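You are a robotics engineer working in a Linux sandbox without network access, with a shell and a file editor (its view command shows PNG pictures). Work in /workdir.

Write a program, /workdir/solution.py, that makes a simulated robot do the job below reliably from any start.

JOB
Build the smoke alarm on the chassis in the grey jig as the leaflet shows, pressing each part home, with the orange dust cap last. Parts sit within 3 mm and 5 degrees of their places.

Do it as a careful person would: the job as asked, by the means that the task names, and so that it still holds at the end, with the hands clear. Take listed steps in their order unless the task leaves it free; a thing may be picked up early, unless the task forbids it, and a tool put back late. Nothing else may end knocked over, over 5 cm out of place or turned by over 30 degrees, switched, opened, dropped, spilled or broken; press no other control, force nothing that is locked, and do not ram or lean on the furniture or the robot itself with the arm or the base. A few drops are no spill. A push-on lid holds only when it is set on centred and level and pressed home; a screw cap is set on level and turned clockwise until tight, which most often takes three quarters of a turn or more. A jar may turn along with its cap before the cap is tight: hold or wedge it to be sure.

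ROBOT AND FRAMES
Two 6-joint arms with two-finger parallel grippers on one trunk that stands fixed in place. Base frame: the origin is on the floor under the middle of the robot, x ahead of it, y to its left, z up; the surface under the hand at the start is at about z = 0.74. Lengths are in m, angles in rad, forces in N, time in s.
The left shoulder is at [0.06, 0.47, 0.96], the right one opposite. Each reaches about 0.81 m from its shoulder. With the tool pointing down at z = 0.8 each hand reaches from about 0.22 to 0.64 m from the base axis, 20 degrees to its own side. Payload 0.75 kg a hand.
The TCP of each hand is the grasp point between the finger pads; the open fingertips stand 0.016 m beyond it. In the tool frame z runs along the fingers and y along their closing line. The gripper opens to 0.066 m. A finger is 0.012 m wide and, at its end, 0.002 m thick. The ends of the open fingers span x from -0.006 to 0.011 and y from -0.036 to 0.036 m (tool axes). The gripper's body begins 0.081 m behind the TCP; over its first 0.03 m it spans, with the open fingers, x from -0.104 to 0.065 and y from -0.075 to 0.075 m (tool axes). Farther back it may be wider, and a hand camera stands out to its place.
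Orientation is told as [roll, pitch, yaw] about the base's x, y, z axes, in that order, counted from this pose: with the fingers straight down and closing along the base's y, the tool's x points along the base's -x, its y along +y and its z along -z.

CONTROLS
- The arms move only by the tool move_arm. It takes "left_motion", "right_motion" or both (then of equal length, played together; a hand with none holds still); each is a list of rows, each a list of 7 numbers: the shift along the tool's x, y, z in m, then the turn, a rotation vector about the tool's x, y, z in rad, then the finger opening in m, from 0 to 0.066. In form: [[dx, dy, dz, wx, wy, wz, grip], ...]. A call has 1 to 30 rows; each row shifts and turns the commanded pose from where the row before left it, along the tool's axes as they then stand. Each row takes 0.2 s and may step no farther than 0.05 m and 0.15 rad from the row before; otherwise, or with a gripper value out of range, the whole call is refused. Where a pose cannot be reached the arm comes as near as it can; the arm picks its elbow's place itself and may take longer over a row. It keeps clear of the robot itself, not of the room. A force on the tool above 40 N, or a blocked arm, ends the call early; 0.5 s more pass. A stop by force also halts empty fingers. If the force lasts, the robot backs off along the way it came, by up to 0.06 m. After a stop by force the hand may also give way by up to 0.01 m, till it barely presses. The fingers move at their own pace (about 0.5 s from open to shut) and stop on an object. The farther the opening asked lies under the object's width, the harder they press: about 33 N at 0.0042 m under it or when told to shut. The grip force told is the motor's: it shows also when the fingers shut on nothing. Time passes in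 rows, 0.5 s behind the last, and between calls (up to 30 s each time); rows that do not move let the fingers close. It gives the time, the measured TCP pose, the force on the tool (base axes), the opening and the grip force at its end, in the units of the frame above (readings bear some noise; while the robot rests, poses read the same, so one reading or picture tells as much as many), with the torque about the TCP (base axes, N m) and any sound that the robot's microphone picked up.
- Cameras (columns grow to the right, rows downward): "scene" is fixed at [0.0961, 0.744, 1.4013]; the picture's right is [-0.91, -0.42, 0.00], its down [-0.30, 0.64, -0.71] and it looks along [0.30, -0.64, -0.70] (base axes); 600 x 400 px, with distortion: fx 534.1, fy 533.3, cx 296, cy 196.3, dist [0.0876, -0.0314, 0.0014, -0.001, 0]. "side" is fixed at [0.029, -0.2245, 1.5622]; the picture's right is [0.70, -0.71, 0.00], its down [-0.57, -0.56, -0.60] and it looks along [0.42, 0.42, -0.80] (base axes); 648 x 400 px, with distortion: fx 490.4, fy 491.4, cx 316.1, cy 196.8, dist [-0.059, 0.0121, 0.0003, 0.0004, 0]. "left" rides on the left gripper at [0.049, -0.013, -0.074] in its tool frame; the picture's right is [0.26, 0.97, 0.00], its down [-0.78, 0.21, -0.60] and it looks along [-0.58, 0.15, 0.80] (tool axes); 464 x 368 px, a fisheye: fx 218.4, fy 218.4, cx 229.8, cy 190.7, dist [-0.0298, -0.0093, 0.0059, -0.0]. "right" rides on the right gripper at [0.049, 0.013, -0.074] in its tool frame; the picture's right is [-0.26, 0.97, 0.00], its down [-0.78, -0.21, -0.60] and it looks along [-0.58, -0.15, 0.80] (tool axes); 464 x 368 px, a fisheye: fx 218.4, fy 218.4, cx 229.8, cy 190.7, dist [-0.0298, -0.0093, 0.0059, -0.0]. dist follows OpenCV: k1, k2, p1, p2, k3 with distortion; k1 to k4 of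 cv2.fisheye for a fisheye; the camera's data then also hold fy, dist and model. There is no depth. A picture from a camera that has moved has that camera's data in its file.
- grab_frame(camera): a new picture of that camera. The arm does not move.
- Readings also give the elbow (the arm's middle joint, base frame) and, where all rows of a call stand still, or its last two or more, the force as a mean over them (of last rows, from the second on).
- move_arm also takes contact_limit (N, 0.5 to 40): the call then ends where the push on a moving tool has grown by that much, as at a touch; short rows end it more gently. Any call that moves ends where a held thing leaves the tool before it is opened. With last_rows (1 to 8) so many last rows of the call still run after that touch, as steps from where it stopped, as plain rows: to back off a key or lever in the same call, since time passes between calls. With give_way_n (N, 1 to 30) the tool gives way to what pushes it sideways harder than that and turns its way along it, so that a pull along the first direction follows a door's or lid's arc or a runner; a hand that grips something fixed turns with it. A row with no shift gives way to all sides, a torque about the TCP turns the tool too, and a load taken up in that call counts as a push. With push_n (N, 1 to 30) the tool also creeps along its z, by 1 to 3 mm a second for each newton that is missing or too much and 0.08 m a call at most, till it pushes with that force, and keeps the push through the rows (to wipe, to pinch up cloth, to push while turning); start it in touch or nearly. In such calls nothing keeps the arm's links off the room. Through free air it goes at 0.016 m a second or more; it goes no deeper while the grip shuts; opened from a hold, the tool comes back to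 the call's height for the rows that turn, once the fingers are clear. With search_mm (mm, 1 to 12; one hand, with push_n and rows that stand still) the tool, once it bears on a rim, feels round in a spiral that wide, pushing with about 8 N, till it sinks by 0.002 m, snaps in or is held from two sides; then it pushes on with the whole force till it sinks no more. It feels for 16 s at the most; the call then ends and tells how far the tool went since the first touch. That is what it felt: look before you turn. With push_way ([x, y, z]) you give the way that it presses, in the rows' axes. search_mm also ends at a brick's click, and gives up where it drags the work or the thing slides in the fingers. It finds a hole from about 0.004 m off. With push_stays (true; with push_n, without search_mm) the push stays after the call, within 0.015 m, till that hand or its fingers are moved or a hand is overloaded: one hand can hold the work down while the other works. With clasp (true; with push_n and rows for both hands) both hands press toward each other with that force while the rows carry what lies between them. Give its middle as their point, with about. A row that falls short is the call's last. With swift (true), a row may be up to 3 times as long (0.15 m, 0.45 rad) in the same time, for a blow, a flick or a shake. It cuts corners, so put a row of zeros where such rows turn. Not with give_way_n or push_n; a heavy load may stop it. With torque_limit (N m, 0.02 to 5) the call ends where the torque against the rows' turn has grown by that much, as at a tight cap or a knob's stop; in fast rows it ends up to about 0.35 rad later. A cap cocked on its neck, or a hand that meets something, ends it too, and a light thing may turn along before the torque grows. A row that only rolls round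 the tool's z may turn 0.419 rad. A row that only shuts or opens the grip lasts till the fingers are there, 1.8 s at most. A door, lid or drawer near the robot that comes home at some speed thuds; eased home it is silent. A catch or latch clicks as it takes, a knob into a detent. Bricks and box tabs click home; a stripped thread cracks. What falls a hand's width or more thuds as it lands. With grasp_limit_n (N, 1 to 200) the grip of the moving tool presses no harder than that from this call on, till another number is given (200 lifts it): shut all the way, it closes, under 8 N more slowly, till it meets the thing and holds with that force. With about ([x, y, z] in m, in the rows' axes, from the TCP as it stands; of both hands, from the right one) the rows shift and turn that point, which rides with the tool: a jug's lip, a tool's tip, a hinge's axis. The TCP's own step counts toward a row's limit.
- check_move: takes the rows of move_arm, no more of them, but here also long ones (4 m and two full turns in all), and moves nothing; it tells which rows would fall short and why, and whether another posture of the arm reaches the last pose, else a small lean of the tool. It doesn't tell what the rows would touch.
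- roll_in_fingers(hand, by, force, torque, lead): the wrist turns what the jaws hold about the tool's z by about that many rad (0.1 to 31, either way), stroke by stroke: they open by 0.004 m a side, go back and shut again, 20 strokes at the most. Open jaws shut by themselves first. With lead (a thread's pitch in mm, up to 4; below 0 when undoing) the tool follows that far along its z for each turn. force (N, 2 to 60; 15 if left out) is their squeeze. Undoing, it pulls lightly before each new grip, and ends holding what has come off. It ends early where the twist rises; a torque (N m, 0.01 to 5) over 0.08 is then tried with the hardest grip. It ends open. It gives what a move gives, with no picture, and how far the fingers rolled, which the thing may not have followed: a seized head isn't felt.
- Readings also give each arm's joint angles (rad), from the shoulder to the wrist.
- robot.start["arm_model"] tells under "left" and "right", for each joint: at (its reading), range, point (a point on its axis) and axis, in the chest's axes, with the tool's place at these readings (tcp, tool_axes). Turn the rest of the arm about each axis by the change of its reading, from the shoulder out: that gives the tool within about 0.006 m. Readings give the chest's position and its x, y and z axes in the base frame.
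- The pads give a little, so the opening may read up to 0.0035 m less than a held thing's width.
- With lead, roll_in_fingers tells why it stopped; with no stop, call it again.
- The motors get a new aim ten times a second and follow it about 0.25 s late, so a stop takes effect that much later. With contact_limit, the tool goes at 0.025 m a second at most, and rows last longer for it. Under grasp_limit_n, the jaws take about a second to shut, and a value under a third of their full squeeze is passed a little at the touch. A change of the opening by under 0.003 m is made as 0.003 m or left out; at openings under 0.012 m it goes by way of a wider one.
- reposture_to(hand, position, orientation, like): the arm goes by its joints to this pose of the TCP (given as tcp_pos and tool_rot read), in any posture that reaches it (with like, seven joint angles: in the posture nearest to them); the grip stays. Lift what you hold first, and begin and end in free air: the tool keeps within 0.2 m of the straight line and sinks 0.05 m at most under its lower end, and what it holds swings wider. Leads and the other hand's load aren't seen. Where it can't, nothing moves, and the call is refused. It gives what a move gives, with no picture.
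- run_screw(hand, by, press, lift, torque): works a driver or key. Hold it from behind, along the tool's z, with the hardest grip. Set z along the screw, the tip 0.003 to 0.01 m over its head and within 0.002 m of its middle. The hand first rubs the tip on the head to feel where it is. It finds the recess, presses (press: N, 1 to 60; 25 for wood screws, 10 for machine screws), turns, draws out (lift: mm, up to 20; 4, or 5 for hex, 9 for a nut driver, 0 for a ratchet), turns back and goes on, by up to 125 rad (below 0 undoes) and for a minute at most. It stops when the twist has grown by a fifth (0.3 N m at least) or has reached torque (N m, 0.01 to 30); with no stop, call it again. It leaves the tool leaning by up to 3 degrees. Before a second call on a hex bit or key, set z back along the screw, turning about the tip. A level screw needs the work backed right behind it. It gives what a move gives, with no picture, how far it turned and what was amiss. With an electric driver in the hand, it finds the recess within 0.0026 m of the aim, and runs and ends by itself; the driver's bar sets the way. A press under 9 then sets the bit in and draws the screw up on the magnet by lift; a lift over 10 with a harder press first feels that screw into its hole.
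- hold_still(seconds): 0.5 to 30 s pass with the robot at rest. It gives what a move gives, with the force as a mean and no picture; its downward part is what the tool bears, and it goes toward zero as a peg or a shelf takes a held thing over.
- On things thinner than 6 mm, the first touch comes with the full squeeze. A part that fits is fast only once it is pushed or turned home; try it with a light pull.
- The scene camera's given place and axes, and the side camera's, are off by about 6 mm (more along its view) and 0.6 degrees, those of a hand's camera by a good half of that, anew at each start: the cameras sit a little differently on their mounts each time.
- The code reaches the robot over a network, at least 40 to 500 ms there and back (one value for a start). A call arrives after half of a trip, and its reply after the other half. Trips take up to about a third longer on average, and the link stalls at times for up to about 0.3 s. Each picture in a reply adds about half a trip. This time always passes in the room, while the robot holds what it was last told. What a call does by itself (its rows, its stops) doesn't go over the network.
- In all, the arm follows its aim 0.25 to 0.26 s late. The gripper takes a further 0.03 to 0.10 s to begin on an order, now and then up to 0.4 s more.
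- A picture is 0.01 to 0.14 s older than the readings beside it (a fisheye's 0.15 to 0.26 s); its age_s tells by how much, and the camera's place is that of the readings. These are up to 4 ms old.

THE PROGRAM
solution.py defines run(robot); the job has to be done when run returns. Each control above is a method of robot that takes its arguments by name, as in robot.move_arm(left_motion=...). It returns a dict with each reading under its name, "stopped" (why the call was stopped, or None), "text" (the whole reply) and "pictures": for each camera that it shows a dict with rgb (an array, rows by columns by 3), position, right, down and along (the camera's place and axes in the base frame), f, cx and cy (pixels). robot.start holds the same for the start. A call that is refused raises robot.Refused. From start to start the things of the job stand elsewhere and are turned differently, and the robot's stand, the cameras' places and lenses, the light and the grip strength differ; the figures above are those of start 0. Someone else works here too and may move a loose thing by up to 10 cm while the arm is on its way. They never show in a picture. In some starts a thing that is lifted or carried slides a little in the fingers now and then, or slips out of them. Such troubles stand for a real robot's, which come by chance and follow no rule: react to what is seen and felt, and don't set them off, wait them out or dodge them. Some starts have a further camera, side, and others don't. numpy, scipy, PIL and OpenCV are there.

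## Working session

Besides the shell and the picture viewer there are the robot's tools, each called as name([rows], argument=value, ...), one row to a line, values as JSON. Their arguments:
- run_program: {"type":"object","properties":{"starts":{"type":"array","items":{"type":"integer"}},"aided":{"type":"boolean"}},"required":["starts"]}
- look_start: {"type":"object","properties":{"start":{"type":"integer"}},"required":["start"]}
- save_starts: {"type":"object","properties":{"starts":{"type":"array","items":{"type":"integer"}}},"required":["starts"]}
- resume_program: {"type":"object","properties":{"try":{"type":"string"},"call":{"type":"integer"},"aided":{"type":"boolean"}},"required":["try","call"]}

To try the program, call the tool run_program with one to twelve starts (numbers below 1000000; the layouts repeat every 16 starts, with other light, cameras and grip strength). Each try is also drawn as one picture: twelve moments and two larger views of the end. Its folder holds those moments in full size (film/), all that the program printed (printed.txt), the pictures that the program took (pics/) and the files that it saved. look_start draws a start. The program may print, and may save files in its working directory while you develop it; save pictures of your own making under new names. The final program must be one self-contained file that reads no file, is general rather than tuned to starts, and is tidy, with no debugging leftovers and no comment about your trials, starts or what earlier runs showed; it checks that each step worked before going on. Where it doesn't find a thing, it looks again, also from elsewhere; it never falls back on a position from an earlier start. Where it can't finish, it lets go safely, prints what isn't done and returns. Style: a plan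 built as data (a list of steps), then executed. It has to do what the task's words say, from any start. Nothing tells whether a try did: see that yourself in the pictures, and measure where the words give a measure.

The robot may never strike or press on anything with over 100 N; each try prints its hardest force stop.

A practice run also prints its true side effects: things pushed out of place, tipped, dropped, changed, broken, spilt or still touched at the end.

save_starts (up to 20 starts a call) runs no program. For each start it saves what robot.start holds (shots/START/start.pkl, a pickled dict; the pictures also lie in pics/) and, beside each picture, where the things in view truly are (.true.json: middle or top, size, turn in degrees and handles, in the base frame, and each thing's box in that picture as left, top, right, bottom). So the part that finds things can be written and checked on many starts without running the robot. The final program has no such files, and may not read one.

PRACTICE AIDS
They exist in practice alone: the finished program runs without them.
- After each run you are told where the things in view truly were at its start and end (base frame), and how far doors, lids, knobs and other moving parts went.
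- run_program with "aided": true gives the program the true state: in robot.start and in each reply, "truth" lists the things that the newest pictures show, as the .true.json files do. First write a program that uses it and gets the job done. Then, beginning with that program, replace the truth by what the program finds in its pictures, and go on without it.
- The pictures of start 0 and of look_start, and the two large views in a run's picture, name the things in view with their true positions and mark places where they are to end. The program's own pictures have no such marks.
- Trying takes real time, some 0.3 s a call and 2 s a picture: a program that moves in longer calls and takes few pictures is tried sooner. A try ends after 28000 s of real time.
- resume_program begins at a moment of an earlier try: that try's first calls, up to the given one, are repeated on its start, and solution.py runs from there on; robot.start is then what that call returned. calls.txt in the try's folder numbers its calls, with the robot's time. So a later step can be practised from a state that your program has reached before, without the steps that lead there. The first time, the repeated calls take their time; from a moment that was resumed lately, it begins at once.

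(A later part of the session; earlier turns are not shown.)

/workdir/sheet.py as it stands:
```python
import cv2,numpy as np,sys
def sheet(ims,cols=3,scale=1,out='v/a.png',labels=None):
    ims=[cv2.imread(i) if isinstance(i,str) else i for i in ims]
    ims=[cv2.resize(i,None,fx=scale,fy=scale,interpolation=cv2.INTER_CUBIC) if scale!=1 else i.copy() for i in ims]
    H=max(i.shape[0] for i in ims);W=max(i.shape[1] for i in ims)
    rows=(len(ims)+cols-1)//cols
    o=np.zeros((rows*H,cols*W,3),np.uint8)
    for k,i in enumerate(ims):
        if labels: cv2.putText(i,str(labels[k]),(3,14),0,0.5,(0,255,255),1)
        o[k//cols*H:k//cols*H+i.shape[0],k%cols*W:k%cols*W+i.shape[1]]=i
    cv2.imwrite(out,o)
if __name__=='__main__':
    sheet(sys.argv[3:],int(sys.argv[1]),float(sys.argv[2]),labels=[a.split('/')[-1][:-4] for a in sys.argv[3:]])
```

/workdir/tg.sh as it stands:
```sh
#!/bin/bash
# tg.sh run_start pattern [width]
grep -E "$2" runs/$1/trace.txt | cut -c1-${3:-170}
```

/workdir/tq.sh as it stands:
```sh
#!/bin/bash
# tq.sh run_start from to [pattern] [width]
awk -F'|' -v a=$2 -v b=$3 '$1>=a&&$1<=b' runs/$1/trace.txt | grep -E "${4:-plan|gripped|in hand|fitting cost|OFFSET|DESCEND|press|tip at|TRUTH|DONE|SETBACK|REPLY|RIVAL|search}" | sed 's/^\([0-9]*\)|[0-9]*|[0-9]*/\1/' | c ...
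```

```bash
cd /workdir && for s in 42 43 45 46 47 48 49 50 54 55 56; do echo -n "$s: "; cut -c1-330 runs/029_start$s/printed.txt; echo; done; ./tq.sh 029_start46 60 175 'plan|press|tip at|TRUTH|DONE|SETBACK|RIVAL|search|DEPTH|seek|DESCEND|ENDS' 120 | head -90
```

```text
42: boar 24/179; sens 44/272; emit 35/206; cell 26/182; horn 25/119; Stopped, because dev cap. Not fitted: smoke chamber, insect screen, light pipe, test plunger, cover, dust cap

43: boar 26/161; sens 33/141; emit 48/246; cell 21/77; horn 27/105; cham 31/153; scre 23/107; pipe 22/90; plun 25/97; cove 27/140; cap 32/142; 

45: boar 21/176; sens 34/194; emit 33/192; cell 25/115; horn 42/245; cham 112/641; scre 24/158; pipe 32/158; plun 29/131; cove 27/179; cap 26/175; 

46: boar 25/212; sens 40/300; emit 67/487; cell 58/399; horn 46/274; cham 30/181; Stopped, because dev cap. Not fitted: insect screen, light pipe, test plunger, cover, dust cap

47: boar 25/171; sens 43/223; emit 38/191; cell 20/84; horn 24/90; cham 25/107; scre 20/86; pipe 27/117; plun 36/176; cove 29/138; cap 31/152; 

48: boar 25/176; sens 44/275; emit 42/262; cell 22/97; horn 23/98; cham 27/109; scre 21/126; pipe 25/119; plun 25/121; cove 27/152; cap 19/94; 

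49: boar 27/158; sens 41/235; emit 41/214; cell 30/157; horn 23/80; cham 26/90; scre 28/129; pipe 25/94; plun 31/110; cove 27/137; cap 23/94; 

50: boar 23/210; sens 64/562; emit 38/298; cell 23/132; horn 31/165; cham 30/144; scre 47/328; pipe 32/171; plun 30/158; Stopped, because the cover is not where it was. Not fitted: cover, dust cap

54: boar 22/196; sens 42/311; emit 40/298; cell 24/152; horn 25/128; cham 110/637; scre 33/235; pipe 27/155; plun 27/154; cove 27/186; cap 21/133; 

55: boar 25/157; sens 87/554; emit 55/300; cell 20/80; horn 32/163; cham 101/380; scre 25/96; pipe 25/101; plun 27/116; cove 27/141; cap 27/136; 

56: boar 26/160; sens 43/209; emit 42/243; cell 23/101; horn 123/733; cham 24/88; scre 28/109; pipe 28/103; plun 27/99; cove 73/384; cap 26/144; 

60 ENDS yellow sensor True [62.6 74.37] 2
60 TRUTH yellow sensor [386 276 4] 1 90 est-truth [1.3 1.7 0.1] z axis [-0.01 -1 0]
60 plan yellow sensor left cost 16.84 2.95 via [293 93 748]
68 ENDS yellow sensor False [11.95 13.37] 2
68 TRUTH yellow sensor [301 92 8] -90 0 est-truth [0.8 2.6 -0] z axis [0 -0 1]
68 plan yellow sensor left cost 2.21 0.58 via False
75 DESCEND [0 0 0]
88 press 13 [3.8 -6.3 16.1]
89 DEPTH [0.32 -0.18 -0.61] False
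89 press 20 [-3.9 -3 19.4]
90 DEPTH [0.15 0.02 -1.87] True
90 DONE yellow sensor True
90 TRUTH yellow sensor [513 40 30] 86 0 est-truth [0.1 0.4 0.3] z axis [0 -0 1]
92 ENDS blue emitter True [33.02 47.53] 2
92 TRUTH blue emitter [383 76 4] -34 90 est-truth [-0.3 0.4 0.1] z axis [-0.57 -0.82 0]
92 plan blue emitter left cost 19.16 1.86 via [293 201 748]
100 ENDS blue emitter False [8.4 9.54] 2
100 TRUTH blue emitter [302 201 22] -179 0 est-truth [1.2 1.8 -1] z axis [0.02 -0.01 1]
100 plan blue emitter left cost 4.08 0.61 via False
107 DESCEND [0 0 0]
121 press 13 [1.5 2.5 16.2]
122 DEPTH [-0.22 -0.79 -1.7] False
122 press 20 [2.9 2.4 19.9]
123 DEPTH [-0.82 -0.98 -0.97] False
123 press 27 [8.8 -3.3 22.9]
124 DEPTH [-1.28 -1.43 -0.61] False
126 ENDS blue emitter False [6.81 1.1] 2
126 TRUTH blue emitter [526 40 31] 92 0 est-truth [0.7 1.3 1.9] z axis [0.01 -0.05 1]
128 tip at [-0.05 -0.16 -2.39] lean 14.96
128 press 13 [8.5 -8.2 13.8]
128 tip at [-2.84 1 -1.03] False
128 press 20 [0.5 -0.9 18]
128 tip at [-7.12 3.41 -2.66] False
130 ENDS blue emitter False [6.27 3.71] 2
130 TRUTH blue emitter [526 40 31] 90 0 est-truth [0.4 0.2 0] z axis [0.05 -0.02 1]
132 tip at [0.04 -0.28 -1.51] lean 15.26
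132 press 13 [-1 0.4 13.5]
132 tip at [1.41 0.72 -1.05] False
132 press 20 [3.3 -4 20]
132 tip at [1.05 2.23 -1.03] False
132 press 26 [6.1 -6.3 24.3]
132 tip at [1.89 2.76 0.06] False
134 ENDS blue emitter False [6.52 6.92] 2
134 TRUTH blue emitter [526 41 32] 88 5 est-truth [1 -0.7 0.2] z axis [-0.03 0.09 1]
134 plan blue emitter left cost 5.04 1.43 via False
141 DESCEND [0 0 0]
156 press 13 [7 -3.6 12.3]
157 DEPTH [0.39 -0.28 -1.24] True
157 DONE blue emitter True
157 TRUTH blue emitter [527 40 30] 91 0 est-truth [-0.1 0.2 0.4] z axis [0.01 -0 1]
159 TRUTH cell [380 -109 14] -65 119 est-truth [-1.4 1.4 0] z axis [-0.9 -0.43 0]
159 plan cell right cost 8.98 0.01 via [317 -3 748]
167 TRUTH cell [330 2 8] 1 129 est-truth [-0.5 1 0] z axis [0.01 -1 -0]
167 plan cell left cost 1.96 1.28 via False
```

```bash
cd /workdir && ./tq.sh 029_start46 157 470 'plan|gripped|in hand|press|tip at|TRUTH|DONE|SETBACK|RIVAL|search|DEPTH|seek|DESCEND|put down' 120 | head -70; ./tg.sh 029_start46 'stock|recognise cell' 200 | head -20
```

```text
157 DEPTH [0.39 -0.28 -1.24] True
157 DONE blue emitter True
157 TRUTH blue emitter [527 40 30] 91 0 est-truth [-0.1 0.2 0.4] z axis [0.01 -0 1]
159 TRUTH cell [380 -109 14] -65 119 est-truth [-1.4 1.4 0] z axis [-0.9 -0.43 0]
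159 plan cell right cost 8.98 0.01 via [317 -3 748]
162 gripped 15.4 hand in part [-0.72 3.36 -0.13] [-0.43 0.61 0.85] lean 1.56
164 in hand [0.04 -0.17 -3.85] [1 0 0.01] 15.4
164 put down cell [316.82 -2.78 744.15] 0 0.01
167 TRUTH cell [330 2 8] 1 129 est-truth [-0.5 1 0] z axis [0.01 -1 -0]
167 plan cell left cost 1.96 1.28 via False
170 gripped 15 hand in part [-0.65 -0.65 2.75] [-0.63 2.75 -0.68] lean 15.13
172 in hand [-2.38 -0.17 -3.49] [-0.91 0.02 0.41] 15
174 in hand [-2.91 -0.31 -3.73] [-0.75 0.04 0.66] 15
176 DESCEND [0 0 0]
185 press 13 [6.5 -1.8 15.7]
186 DEPTH [1.4 0.45 11.22] False
186 seek 16.25 [1.7 -7.8 7] False
187 DEPTH [1.66 0.92 9.38] False
188 SETBACK the cell has turned in the fingers 
188 put down cell [317.15 -3.25 744.32] 1.05 3.93
192 TRUTH cell [328 -3 8] -46 135 est-truth [0.1 6.4 0] z axis [-0.73 -0.68 -0]
192 plan cell left cost 2.02 1.38 via False
195 gripped 15.4 hand in part [-0.02 1.67 0.55] [0.38 0.41 1.67] lean 15.67
197 in hand [-0.14 -0.07 -2.19] [-0.95 0.01 0.31] 15.4
199 DESCEND [0 0 0]
214 press 13 [-0.2 3.5 12.1]
215 DEPTH [-3.14 0.56 0.5] True
215 DONE cell True
215 TRUTH cell [518 82 36] 92 134 est-truth [1.7 1 -4.4] z axis [1 -0.01 -0.01]
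217 TRUTH horn [532 -154 13] -166 0 est-truth [-1.5 12.3 -6] z axis [0 -0 1]
217 plan horn right cost 3.39 1.67 via False
220 gripped 14.3 hand in part [-1.02 -0.02 7.01] [1.02 0.03 1.49] lean 21.89
222 in hand [-1.34 -0.36 -1.29] [-0.39 -0 -0.92] 14.3
224 DESCEND [0 0 0]
235 press 13 [5.9 6.3 13.2]
236 DEPTH [0.01 -6.73 1.17] False
236 press 20 [6.5 5.4 17.4]
237 DEPTH [-4.75 -14.26 -4.76] False
237 press 27 [1.9 -0.1 22.1]
238 DEPTH [-12.59 -27.12 -18.21] False
240 TRUTH horn [510 -10 17] -157 23 est-truth [1.7 2.4 -3.7] z axis [-0.06 -0.25 0.97]
240 plan horn right cost 5.29 3.49 via False
243 gripped 14.3 hand in part [1.55 0.06 8.39] [-1.55 -0.06 0.1] lean 39.19
245 in hand [0.27 -0.19 0.05] [-0.39 0 -0.92] 14.3
247 DESCEND [0 0 0]
260 press 13 [4.4 4.5 15.4]
261 DEPTH [-0.71 -1.07 0.15] True
261 DONE horn True
261 TRUTH horn [520 19 30] 161 4 est-truth [0.1 0.5 -1.3] z axis [0.02 -0.01 1]
263 TRUTH smoke chamber [604 -153 13] -64 0 est-truth [0.3 3.5 -0.2] z axis [-0 0 1]
263 plan smoke chamber right cost 9.96 1.86 via False
266 gripped 33.3 hand in part [0.54 0.32 14.95] [-0.53 -0.33 1.05] lean 30.33
268 in hand [-0.48 -0.18 -1.78] [-0.54 0.01 -0.84] 33.3
270 DESCEND [0 0 0]
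288 press 13 [1.7 2.8 14.6]
289 DEPTH [-0.81 -1.25 3.93] False
289 seek 16.25 [-4.5 -4.6 7.5] False
290 DEPTH [1.39 1.63 1.29] False
290 press 20 [5.4 6.1 21.7]
291 DEPTH [0.28 -1.55 0.22] True
291 DONE smoke chamber True
291 TRUTH smoke chamber [521 45 38] -5 4 est-truth [0.5 1.7 -3.3] z axis [0.02 -0.02 1]
293 TRUTH insect screen [391 13 9] 141 0 est-truth [4.9 1.4 0.5] z axis [0 0 1]
293 plan insect screen left cost 3.12 0.63 via False
296 gripped 36.7 hand in part [-0.51 -1.06 10.85] [0.99 0.22 -0.16] lean 22.6
298 in hand [0.11 0.1 -3.1] [-0.4 -0 -0.92] 36.7
300 DESCEND [0 0 0]
315 press 8 [4 -4.1 9.8]
316 DEPTH [1.62 -1.64 22.17] False
316 seek 10 [4.1 -4.2 2.1] False
25|129|32 stock cover 0.62 [555.53 213.94 764.57]
25|129|37 stock circuit board 0.37 [271.32 212 747.37]
25|129|41 stock dust cap 0.66 [374.82 204.93 750.4]
25|129|44 stock smoke chamber 0.65 [594.42 -160.77 752.85]
25|129|47 stock insect screen 0.49 [383.79 8.87 749.5]
25|129|49   recognise cell [[0.91 0.78] [0.91 0.78] [0.79 0.48] [0.47 0.13]]
25|129|49   recognise cell [[0.85 0.65] [0.83 0.65] [0.68 0.42] [0.25 0.07]]
25|129|49   recognise cell [[0.78 0.26] [0.65 0.2] [0.75 0.21] [0.4 0.17]]
25|129|50   recognise cell [[0.74 0.21] [0.52 0.14] [0.62 0.2] [0.32 0.1]]
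25|129|50   recognise cell [[0.6 0.17] [0.55 0.13] [0.34 0.08] [0.25 0.11]]
25|129|50   recognise cell [[0.31 0.06] [0.31 0.06] [0.33 0.14] [0.34 0.15]]
25|129|50 stock cell 0.71 [371.25 -112.91 754]
25|129|54 stock test plunger 0.49 [403.99 -185.23 762]
25|129|57 stock light pipe 0.59 [395.69 -156.07 761.5]
25|129|66 stock yellow sensor 0.46 [315 -16.48 744.1]
25|129|66 stock blue emitter 0.78 [375.73 71.55 744.1]
25|129|66 stock horn 0.6 [523.01 -160.58 753]
158|1131|137   recognise cell [[0.84 0.73] [0.75 0.25] [0.84 0.73] [0.35 0.06]]
166|1224|144   recognise cell [[0.88 0.73] [0.75 0.3] [0.73 0.28] [0.44 0.12]]
191|1396|156   recognise cell [[0.84 0.71] [0.84 0.71] [0.64 0.21] [0.25 0.05]]
```

```bash
cd /workdir && cat src/c_models.py | sed -n 60,186p; cat pv.py fv.py
```

```text
def cover_solids():
    holes = [(-19.7, -33.8, 5.4), (19.5, -33.8, 4)]
    return [
        Lathe([(50.5, 0), (50.5, 24.6), (48.7, 27.7), (23.8, 29.7)], WHITE, holes=holes),
        Lathe([(23.8, 29.7), (23.8, 47.4), (21.7, 49), (0, 49)], WHITE),
        block(0, 0, 33.9, 18.8, 48, 49.1, (130, 45, 48)), block(0, -50.1, 3.8, 1.2, 0.7, 19.8, RED),
        *[block(0, y, 22.8, 4.5, 48, 49.15, (165, 100, 105)) for y in (-3.4, 3.4)],
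        *[Lathe([(r, 28), (r, 26.5), (r, 15), (0, 15)], [WHITE, BLACK, BLACK], (x, y, 0)) for x, y, r in holes],
        *[Lathe([(r + 0.6, 29.8), (r - 0.6, 29.8)], BLACK, arc=14 * DEG) for r in (32.9, 36.3, 39.8)]]


def holder_solids():
    shaded = (120, 80, 92)
    solids = [block(0, 0, 124, 236, 0, 6, PINK)]
    solids += [block(x, y, 2.5, 3.5, 6, 15, shaded) for x in (21, 41) for y in (18, 39)]
    for x in (-31, 31):
        solids += [tube(x, -30.5, 3.5, 5.7, 6, 13.8, [shaded, shaded, PINK, DARK]), rod(x, -30.5, 3.5, 6, 6.2, DARK)]
        solids += [block(x + i * 7.7, -87, 2, 13.4, 6, 11, shaded) for i in (-1, 1)]
        solids += [block(x, -87 + i * 5.7, 17.4, 2, 6, 11, shaded) for i in (-1, 1)]
    return solids


def cup_solids(radius, inner, height, colours):
    """A round part that is open at the bottom."""
    return [Lathe([(0, height - 2), (inner, height - 2), (inner, 0), (radius, 0), (radius, height), (0, height)],
                  colours)]


def finger_solids(gap):
    """Both fingers in the hand's frame, whose origin lies between the very tips."""
    pieces = [[(-5, 0, 2), (5, 0, 2), (16.4, -54.1, 18.8), (7.2, -59.4, 20.4), (0, -14.9, 6.6)],
              [(-5, 0, 2), (0, 0, 2), (0.5, -14.9, 6.6), (-24.7, -72.9, 24.7), (-29.7, -70.8, 24)],
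              [(16.4, -54.1, 18.8), (24.4, -63.7, 19.8), (24.7, -71, 18.5), (19.9, -76.5, 18.5), (18, -67, 18.5),
               (7.2, -59.4, 18.8)],
              [(-23.7, -72.9, 18.5), (16.8, -72.9, 18.5), (-23.7, -96, 18.5), (16.8, -96, 18.5)]]
    inner = gap / MM / 2 + 0.2
    return [Convex([(x, side * (inner - 0.096 * z + out), z) for x, z, thick in piece for out in (0, thick)],
                   (30, 29, 29)) for piece in pieces for side in (-1, 1)]


ON_SIDE, ON_BACK, ON_HEAD = np.eye(3)
STANDING = -ON_HEAD
ROUND_RESTS = STANDING, ON_BACK, ON_HEAD
BOX_RESTS = ON_BACK, STANDING, ON_SIDE, ON_HEAD
ROUND = 48


@dataclass
class Pinch:
    """A way to close on a part: along which of its axes, on what width and about which point."""
    axis: int
    width: float
    point: tuple
    thin_walled: bool = False

    def __post_init__(self):
        self.width, self.point = self.width * MM, np.array(self.point) * MM
        self.opening = min(self.width + 16 * MM, OPEN)
        self.squeeze, self.give = (14, 9 * MM) if self.thin_walled else (200, 4.5 * MM)


@dataclass(eq=False)
class Kind:
    """A sort of part: how it looks and rests, and where the fingers take it."""
    name: str
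    solids: list
    rests: tuple = (STANDING,)
    pinches: tuple = ()
    symmetry: int = 1

    def __post_init__(self):
        self.round = self.symmetry == ROUND
        self.points = points_of(self.solids)
        self.middle = (self.points.min(0) + self.points.max(0)) / 2
        self.radius = norm(self.points - self.middle).max()
        self.girth = np.median(np.ptp(self.points, axis=0))
        for pinch in self.pinches:
            pinch.round = pinch.thin_walled or self.round and pinch.axis != 2
        self.small = self.radius < 0.012
        self.slender = np.ptp(self.points[:, 2]) > 3 * np.ptp(self.points[:, 0])
        self.ends_alike = not self.slender and any(down is ON_HEAD for down in self.rests)

    def upended(self, pose):
        """The pose with the part turned end for end."""
        return pose @ frame(rx(np.pi), 2 * self.middle * UP)

    def resting(self, down, yaw, place=(0, 0), support=TABLE):
        """The pose with that side down on a level support."""
        R = rz(yaw) @ swing(down, -UP)
        height = ((self.points - self.middle) @ down).max()
        return frame(R, np.r_[place[:2], support + height] - R @ self.middle)

    def alike(self, pose):
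        """The poses that are all one to the part."""
        return pose @ frame(rz(np.arange(0, 360, 360 / self.symmetry) * DEG))

    def ways_to_rest(self, place=(0, 0), support=TABLE, step=30):
        """The poses in which it may rest, but for those that only its ends tell apart."""
        yaws = np.arange(0, 360, 15 if self.radius > 0.04 else step) * DEG
        return [self.resting(down, yaw, place, support) for down in self.rests[:-1 if self.ends_alike else None]
                for yaw in (yaws[:1] if self.round and down[2] else yaws)]


OPTIC_PINCHES = Pinch(0, 12, (0, -0.8, 10)), Pinch(1, 8, (0, 0, 10.5)), Pinch(2, 16, (0, -0.8, 8))
CHASSIS = Kind("chassis", chassis_solids())
HOLDER = Kind("parts holder", holder_solids())
REST = Kind("board rest", [block(0, 0, 100, 40, 0, 4, PINK)] + [block(x, 0, 8, 40, 4, 14, PINK) for x in (-26, 26)])
BOARD = Kind("circuit board", board_solids(), pinches=(Pinch(1, 39.1, (-30.5, 0, 8)),))
SENSOR = Kind("yellow sensor", optic_solids(YELLOW), BOX_RESTS, OPTIC_PINCHES, 2)
EMITTER = Kind("blue emitter", optic_solids(BLUE), BOX_RESTS, OPTIC_PINCHES, 2)
CELL = Kind("cell", [Lathe([(0, -16.6), (8, -16.6), (8, 8.3), (8, 15.9), (2.3, 15.9), (2.3, 17), (0, 17)],
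                           [(190, 190, 192)] * 2 + [RED] * 2 + [STEEL] * 2)],
            (ON_BACK, STANDING), (Pinch(1, 16, (0, 0, 0)), Pinch(2, 33.6, (0, 0, 0.2))), ROUND)
HORN = Kind("horn", [Lathe([(0, 0), (8, 0), (8, 14), (2, 14), (0, 14)], [BRASS] * 3 + [BLACK], polished=True)],
            ROUND_RESTS, (Pinch(1, 16, (0, 0, 8.5)), Pinch(2, 14, (0, 0, 7))), ROUND)
CHAMBER = Kind("smoke chamber", cup_solids(17, 15.5, 25.7, [(v, v, 1.1 * v) for v in (38, 8, 52, 20, 41)]),
               ROUND_RESTS, (Pinch(1, 34, (0, 0, 16)),), ROUND)
SCREEN = Kind("insect screen", [tube(0, 0, 17.5, 19, 0, 19, [(135,) * 3, 0.95, (135,) * 3, 0.8])],
              (STANDING, ON_BACK), (Pinch(1, 38, (0, 0, 13)),), ROUND)
PIPE = Kind("light pipe", [rod(0, 0, 2.9, 0, 31, (155, 42, 40))],
            (STANDING, ON_BACK), (Pinch(1, 5.8, (0, 0, 21)),), ROUND)
PLUNGER = Kind("test plunger", [Lathe([(0, 0), (3, 0), (3, 12.4), (4.5, 12.4), (4.5, 32), (0, 32)], GREY)],
               ROUND_RESTS, (Pinch(1, 9, (0, 0, 22)),), ROUND)
COVER = Kind("cover", cover_solids(), pinches=(Pinch(1, 47.6, (0, 0, 39), True),))
CAP = Kind("dust cap", cup_solids(27, 24.5, 20.8, ORANGE), ROUND_RESTS, (Pinch(1, 54, (0, 0, 11), True),), ROUND)
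"pv.py run n n n : the program's pictures by their trace number"
import sys,glob,cv2
from sheet import sheet
F=[f for f in sorted(glob.glob(f'runs/{sys.argv[1]}/pics/*.png'),key=lambda f:int(f.split('/')[-1].split('_')[0])) if not f.split('/')[-1].startswith('000') and ('left' in f or 'right' in f)]
N=[int(a) for a in sys.argv[2:]]
sheet([cv2.convertScaleAbs(cv2.imread(F[n-1]),alpha=1.3) for n in N],3,1,labels=N)
"fv.py run name n n n : fit overlays"
import sys,cv2,numpy as np
from sheet import sheet
I=[];L=[]
for n in sys.argv[3:]:
    im=cv2.imread(f'runs/{sys.argv[1]}/fits/{int(n):03d}_{sys.argv[2]}.jpg')
    if im is None: continue
    s=min(520/im.shape[1],300/im.shape[0]); im=cv2.resize(im,None,fx=s,fy=s,interpolation=cv2.INTER_CUBIC)
    c=np.zeros((300,520,3),np.uint8); c[:im.shape[0],:im.shape[1]]=im[:300,:520]; I.append(c); L.append(n)
sheet(I,3,1,labels=L)
```

```bash
cd /workdir && grep -h "TRUTH cell" runs/029_start4[3579]/trace.txt | cut -c1-130 | tail -8; ./tq.sh 029_start46 170 190 'OFFSET|truth|press|seek|repost|mv|REPLY|DEPTH|SLID|fit 1.. (cell|chassis)' 150 | cut -c1-140| head -90; python pv.py 029_start46 172 174 176 185 187 188
```

```text
153|714|134 TRUTH cell [471 120 32] -91 5 est-truth [-0.4 0.8 -0.9] z axis [1 -0.01 -0]
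115|694|109 TRUTH cell [281 -40 8] 41 0 est-truth [0.1 0.4 -0] z axis [-0.66 0.75 0]
138|796|120 TRUTH cell [520 171 31] -91 3 est-truth [0.5 -0.8 0.5] z axis [1 -0.01 0]
133|695|125 TRUTH cell [566 106 8] -3 0 est-truth [-0.1 0.4 0] z axis [0.07 1 -0]
151|765|133 TRUTH cell [471 120 31] -89 27 est-truth [-0.3 0.5 0.1] z axis [1 -0.02 -0]
136|712|126 TRUTH cell [572 -53 8] 172 0 est-truth [-0.2 -0.6 0] z axis [-0.13 -0.99 -0]
144|775|131 TRUTH cell [277 135 8] -180 37 est-truth [-0.1 -0.4 0] z axis [-0.01 -1 0]
164|852|140 TRUTH cell [470 121 31] -91 36 est-truth [0.3 -0.4 0.7] z axis [1 -0.01 0.01]
170   fit 170 cell  px 2.67 e 0.84 c 0.8 d [-0.4 0.7 1.5] [-0.3 -0 0.3]
171   fit 171 cell held px 2.67 e 0.87 c 0.32 d [-0.3 -0.3 2.3] [2.3 -0 0.6]
171     mv l 4 [322 -4.4 38.5] err [1.2 -0.7 -0.1] [0 -0.1 0.1] F [1.8 -3.2 -4]
172   fit 172 cell held px 4.12 e 0.72 c 0.84 d [0 -6.5 2.3] [13.3 -0.4 3.2]
172   truth cell [331 -1 39] 2 129 est-truth [-0.3 -0.3 3.6] z axis [0.03 -0.99 -0.16]
172     mv l 17 [509.6 66 62.2] err [-1 -0.3 -1.1] [0.3 0.2 0.1] F [-3.6 4 -0.3]
173   fit 173 chassis  px 2.93 e 0.85 c 0.91 d [-0.1 -0.8 -0.2] [0.4 -0.2 0.2]
173 OFFSET [-1.07 -0.12 35.02] 0.36 False
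173   truth cell [516 70 62] 99 131 est-truth [3.5 0.6 4.5] z axis [1 -0.01 -0.02]
173   fit 173 cell held px 4.98 e 0.78 c 0.8 d [-3.8 0.1 -2.7] [-0.1 -7.5 -0.3]
173 SLID? 5.97 0.78
173     mv l 5 [500.4 120.9 54.4] err [1.4 -1.1 1.4] [-0.3 -0.4 0] F [6.7 -7.3 -2.2]
174   fit 174 cell held px 6.7 e 0.72 c 0.91 d [-0.6 -0.3 1.2] [1.6 19.8 3]
174   truth cell [506 125 54] 99 131 est-truth [3.8 -0.7 4.7] z axis [0.95 0.01 -0.3]
174     mv l 7 [509.8 67.6 60.3] err [-1.7 1.2 -2.4] [0.1 0.7 -0.1] F [-3.6 6 1.4]
175   fit 175 chassis  px 3.13 e 0.8 c 0.92 d [-0.2 -1 0] [0 -0.1 0.1]
175 OFFSET [-2.21 1.87 33.19] 0.77 False
175   truth cell [516 72 59] 113 127 est-truth [2.3 0.6 5.5] z axis [1 -0.01 -0.03]
175     mv l 2 [512.1 65.3 49.9] err [0.7 -0.9 1.3] [-0.3 -0.5 -0.1] F [-2.1 4.4 2.4]
176   fit 176 chassis  px 2.43 e 0.76 c 0.92 d [0.2 -0.2 0.1] [-0.1 -0 -0.1]
176 OFFSET [-0.25 -1.19 22.71] 0.34 False
176   truth cell [518 69 48] 114 127 est-truth [2.2 0.6 6] z axis [1 -0.01 -0.01]
177   fit 177 chassis  px 1.89 e 0.75 c 0.93 d [0 -0 0] [0 0 -0]
177 OFFSET [-0.26 -1.57 20.52] 0.37 False
177   truth cell [518 69 46] 113 127 est-truth [2.2 0.2 5.8] z axis [1 -0.01 -0.01]
178   fit 178 chassis  px 1.99 e 0.74 c 0.93 d [0 -0.3 -0.1] [-0 0.1 -0.1]
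178 OFFSET [-0.41 -0.04 16.37] 0.3 False
178   truth cell [518 71 42] 114 127 est-truth [2 -0.3 5.6] z axis [1 -0 -0.01]
179   fit 179 chassis  px 1.96 e 0.73 c 0.92 d [-0.1 0 0] [-0 0.1 -0.1]
179 OFFSET [0.78 -0.53 15.65] 0.54 False
179   truth cell [519 70 41] 114 126 est-truth [2.2 0.2 5.8] z axis [1 -0.01 -0]
180   fit 180 chassis  px 1.93 e 0.68 c 0.92 d [-0.4 0.3 0.6] [-0.5 -1.1 -0.3]
180 OFFSET [0.07 -0.19 12.36] 0.08 False
180   truth cell [519 71 38] 114 126 est-truth [1.5 -0.4 5.6] z axis [1 -0.01 -0.01]
181   fit 181 chassis  px 1.86 e 0.71 c 0.92 d [-0.3 -0.2 -0.2] [-0.1 -0.4 -0.3]
181 OFFSET [0.71 -0.3 11.84] 0.06 False
181   truth cell [519 71 38] 114 126 est-truth [2.1 -0.5 5.1] z axis [1 -0.01 -0.01]
182   fit 182 chassis  px 1.93 e 0.71 c 0.93 d [-0.1 -0.4 -0.1] [0.1 0.2 -0.1]
182 OFFSET [1.43 -0.52 11.26] 0.23 False
182   truth cell [519 70 37] 114 127 est-truth [2.8 0.3 5.5] z axis [1 -0.01 -0.01]
183   fit 183 chassis  px 2.03 e 0.72 c 0.93 d [-0.3 -0.1 0.1] [-0 0.2 -0.1]
183 OFFSET [1.21 -0.4 11.27] 0.71 False
183   truth cell [519 70 37] 113 127 est-truth [2.6 0.4 5.5] z axis [1 -0.01 -0.02]
184   fit 184 chassis  px 2.03 e 0.71 c 0.93 d [0.1 0.1 0.1] [-0 0.1 -0]
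184 OFFSET [1.31 -0.49 11.12] 1.1 False
184   truth cell [519 70 37] 113 127 est-truth [2.7 0.3 5.3] z axis [1 -0.01 -0.03]
185   fit 185 chassis  px 1.85 e 0.7 c 0.93 d [0.8 -0.3 0.6] [0.2 -0.1 0.1]
185 OFFSET [1.53 -0.69 11.16] 1.11 False
185   truth cell [520 70 37] 113 127 est-truth [1.9 0.1 5.3] z axis [1 -0.01 -0.03]
185 press 13 [6.5 -1.8 15.7]
186   fit 186 chassis  px 2.26 e 0.69 c 0.92 d [-0.3 0.4 -0.5] [-0.2 0 -0.4]
186 DEPTH [1.4 0.45 11.22] False
186   truth cell [520 71 37] 113 131 est-truth [1.8 0.2 5.4] z axis [1 0.04 -0.06]
186 REPLY the left tool went since the first touch: [-0.0003, 0.0021, -0.0014]
186 seek 16.25 [1.7 -7.8 7] False
186 reposture [3.59 -4.15 13.95] [-1.6 2 1.3]
187   fit 187 chassis  px 2.94 e 0.7 c 0.93 d [0.1 -0.2 0.3] [-0.9 0.5 -0.6]
187 DEPTH [1.66 0.92 9.38] False
187   truth cell [521 72 36] 106 135 est-truth [2.1 0.7 4.5] z axis [1 0 -0.02]
187     mv l 3 [513.6 67.7 48.6] err [-0.2 1.3 -4.8] [0.3 0.4 0.1] F [4.9 -6.9 -4.2]
187     mv l 7 [450.5 124.5 50.7] err [-0.1 0.3 -2.3] [-0.1 0.3 0.3] F [0 0.1 1.6]
188   fit 188 cell held px 7.06 e 0.6 c 0.91 d [0.8 -0.6 0.2] [0.8 5.2 3.8]
188   fit 188 cell held px 11.94 e 0.6 c 0.89 d [1.5 -0.5 -0.1] [0.7 5.2 4]
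188     mv l 4 [449.3 125 69.5] err [-0.7 0.5 -0.5] [0.2 0.2 0] F [0.4 0.8 -3.9]
188     mv l 36 [317.9 -2.5 23.9] err [0.8 0.8 -0.4] [0.3 -0.6 -0.3] F [-2.4 1.8 2.3]
189   fit 189 cell held px 5.46 e 0.27 c 0.51 d [-4.6 -4.7 -2.2] [3 -4.5 5.6]
189 SLID? 3.35 0.27
190   fit 190 cell held px 7.06 e 0.26 c 0.48 d [-4.1 -4.1 -1.7] [3.5 -5.2 5.7]
190   fit 190 cell held px 11.94 e 0.45 c 0.72 d [-8.4 -7.5 -6.3] [3.8 -7.9 16.9]
190     mv l 3 [316.9 -1.8 14] err [-0.2 1.5 2.7] [0.2 0.4 -0.2] F [-7 8.6 7.7]
190     mv l 5 [318.7 -7.4 38.9] err [0.1 0.3 -3.4] [0 0.1 0] F [5 -5.1 -3.9]
190     mv l 10 [298.2 -6.8 77.6] err [1.4 -0.3 -1.5] [-0.1 -0.1 -0] F [5 -9.6 -1.4]
```

View /workdir/v/a.png

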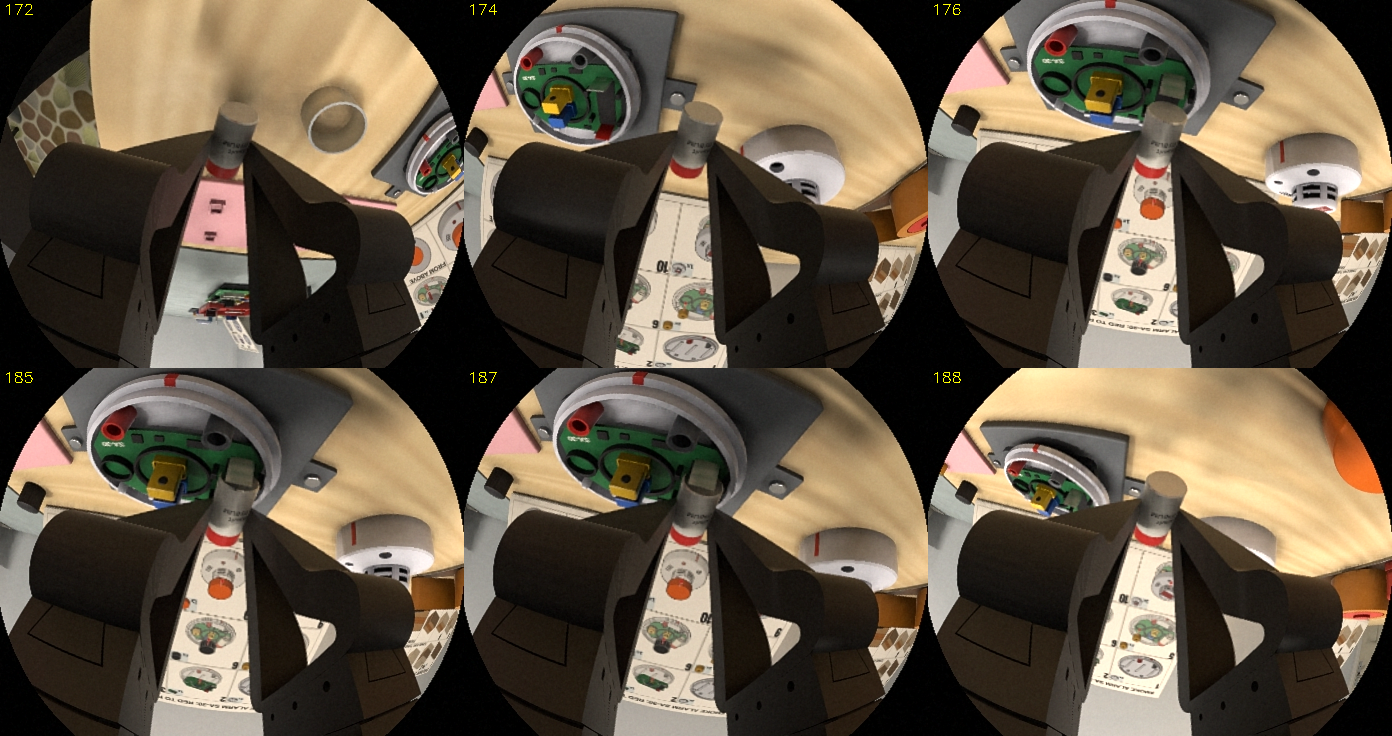

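```bash
cd /workdir && python fv.py 029_start46 cell 164 169 170 171 172 173 174 188 197; ./tq.sh 029_start46 160 172 'truth|fit 1.. cell|mv|gripped|in hand' 150 | cut -c1-140| head -40
```

```text
160   fit 160 cell  px 5.13 e 0.82 c 0.89 d [-0.2 -0.8 3.3] [-0.4 0.7 0]
160     mv r 3 [373.7 -110.4 32.4] err [4 2.4 2.4] [0.4 -0.4 -0.5] F [-4 -4.2 1.2]
161   fit 161 cell  px 2.98 e 0.78 c 0.8 d [-1.1 0.3 3.3] [-0.3 0.6 0.2]
162   fit 162 cell  px 3.1 e 0.73 c 0.79 d [-0.9 -0 2.7] [-0.3 0.6 0]
162 gripped 15.4 hand in part [-0.72 3.36 -0.13] [-0.43 0.61 0.85] lean 1.56
163   fit 163 cell held px 2.7 e 0.53 c 0.75 d [-0.2 -0.1 1.3] [-0.3 0.6 -0.5]
163     mv r 4 [371.6 -112 41] err [1.5 1.2 0.7] [0.1 -0.2 -0.1] F [-0.4 -0.5 -3.4]
164   fit 164 cell held px 4.17 e 0.72 c 0.85 d [0 -0.2 1] [-0.4 0.9 -0.3]
164 in hand [0.04 -0.17 -3.85] [1 0 0.01] 15.4
164   truth cell [381 -108 45] -65 117 est-truth [-0.5 0.4 0.3] z axis [-0.9 -0.43 0.01]
164     mv r 10 [318 -2.3 24.9] err [1.2 0.5 0.7] [0.1 0.2 -0.3] F [-4.8 -7.4 0.8]
165   fit 165 cell held px 5.04 e 0.75 c 0.88 d [-0.3 -0.8 2.1] [-0 0 -0.8]
165     mv r 3 [318.2 -3 11.1] err [1.4 -0.2 -0.1] [0 -0 0.1] F [-0.1 0.7 1.8]
165     mv r 5 [319.4 -0.7 37.6] err [0.1 -0 0.4] [0 0.1 0] F [0.5 2.3 -3.3]
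165     mv r 4 [318 17.9 74.4] err [-1.2 -0.5 0.3] [-0.1 -0 0.2] F [-4.9 -9.4 0.7]
166   fit 166 cell  px 6.78 e 0.92 c 0.97 d [1.5 -0 0.4] [-2.4 -0 -0.6]
166     mv r 14 [331.7 -6.6 60.5] err [1.9 0.6 -0.5] [0 -0.3 -0.3] F [0.2 1.3 2.1]
167   fit 167 cell  px 10.53 e 0.78 c 0.91 d [-0.8 0.1 -0.8] [2.4 -3.6 1.4]
167 TRUTH cell [330 2 8] 1 129 est-truth [-0.5 1 0] z axis [0.01 -1 -0]
167     mv r 23 [330.2 -400.3 222] err [0.2 -0.3 2] [0.3 -0.1 0.5] F [5 1.4 0.7]
167     mv l 15 [319 1.7 34.9] err [-1.3 3.2 -6.1] [0.6 0.4 -0.1] F [-4.7 6.9 0.2]
168   fit 168 cell  px 4.61 e 0.86 c 0.9 d [0.2 0.6 1.8] [-0 -0.1 -1.1]
168     mv l 2 [320 -2.2 24.2] err [-0.5 -0.7 0.2] [-0.1 0.2 0.2] F [-3.4 5.4 1.6]
169   fit 169 cell  px 2.67 e 0.85 c 0.85 d [-0.3 1.9 2.5] [-0.8 -0.1 0.1]
170   fit 170 cell  px 2.67 e 0.84 c 0.8 d [-0.4 0.7 1.5] [-0.3 -0 0.3]
170 gripped 15 hand in part [-0.65 -0.65 2.75] [-0.63 2.75 -0.68] lean 15.13
171   fit 171 cell held px 2.67 e 0.87 c 0.32 d [-0.3 -0.3 2.3] [2.3 -0 0.6]
171     mv l 4 [322 -4.4 38.5] err [1.2 -0.7 -0.1] [0 -0.1 0.1] F [1.8 -3.2 -4]
172   fit 172 cell held px 4.12 e 0.72 c 0.84 d [0 -6.5 2.3] [13.3 -0.4 3.2]
172 in hand [-2.38 -0.17 -3.49] [-0.91 0.02 0.41] 15
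172   truth cell [331 -1 39] 2 129 est-truth [-0.3 -0.3 3.6] z axis [0.03 -0.99 -0.16]
172     mv l 17 [509.6 66 62.2] err [-1 -0.3 -1.1] [0.3 0.2 0.1] F [-3.6 4 -0.3]
```

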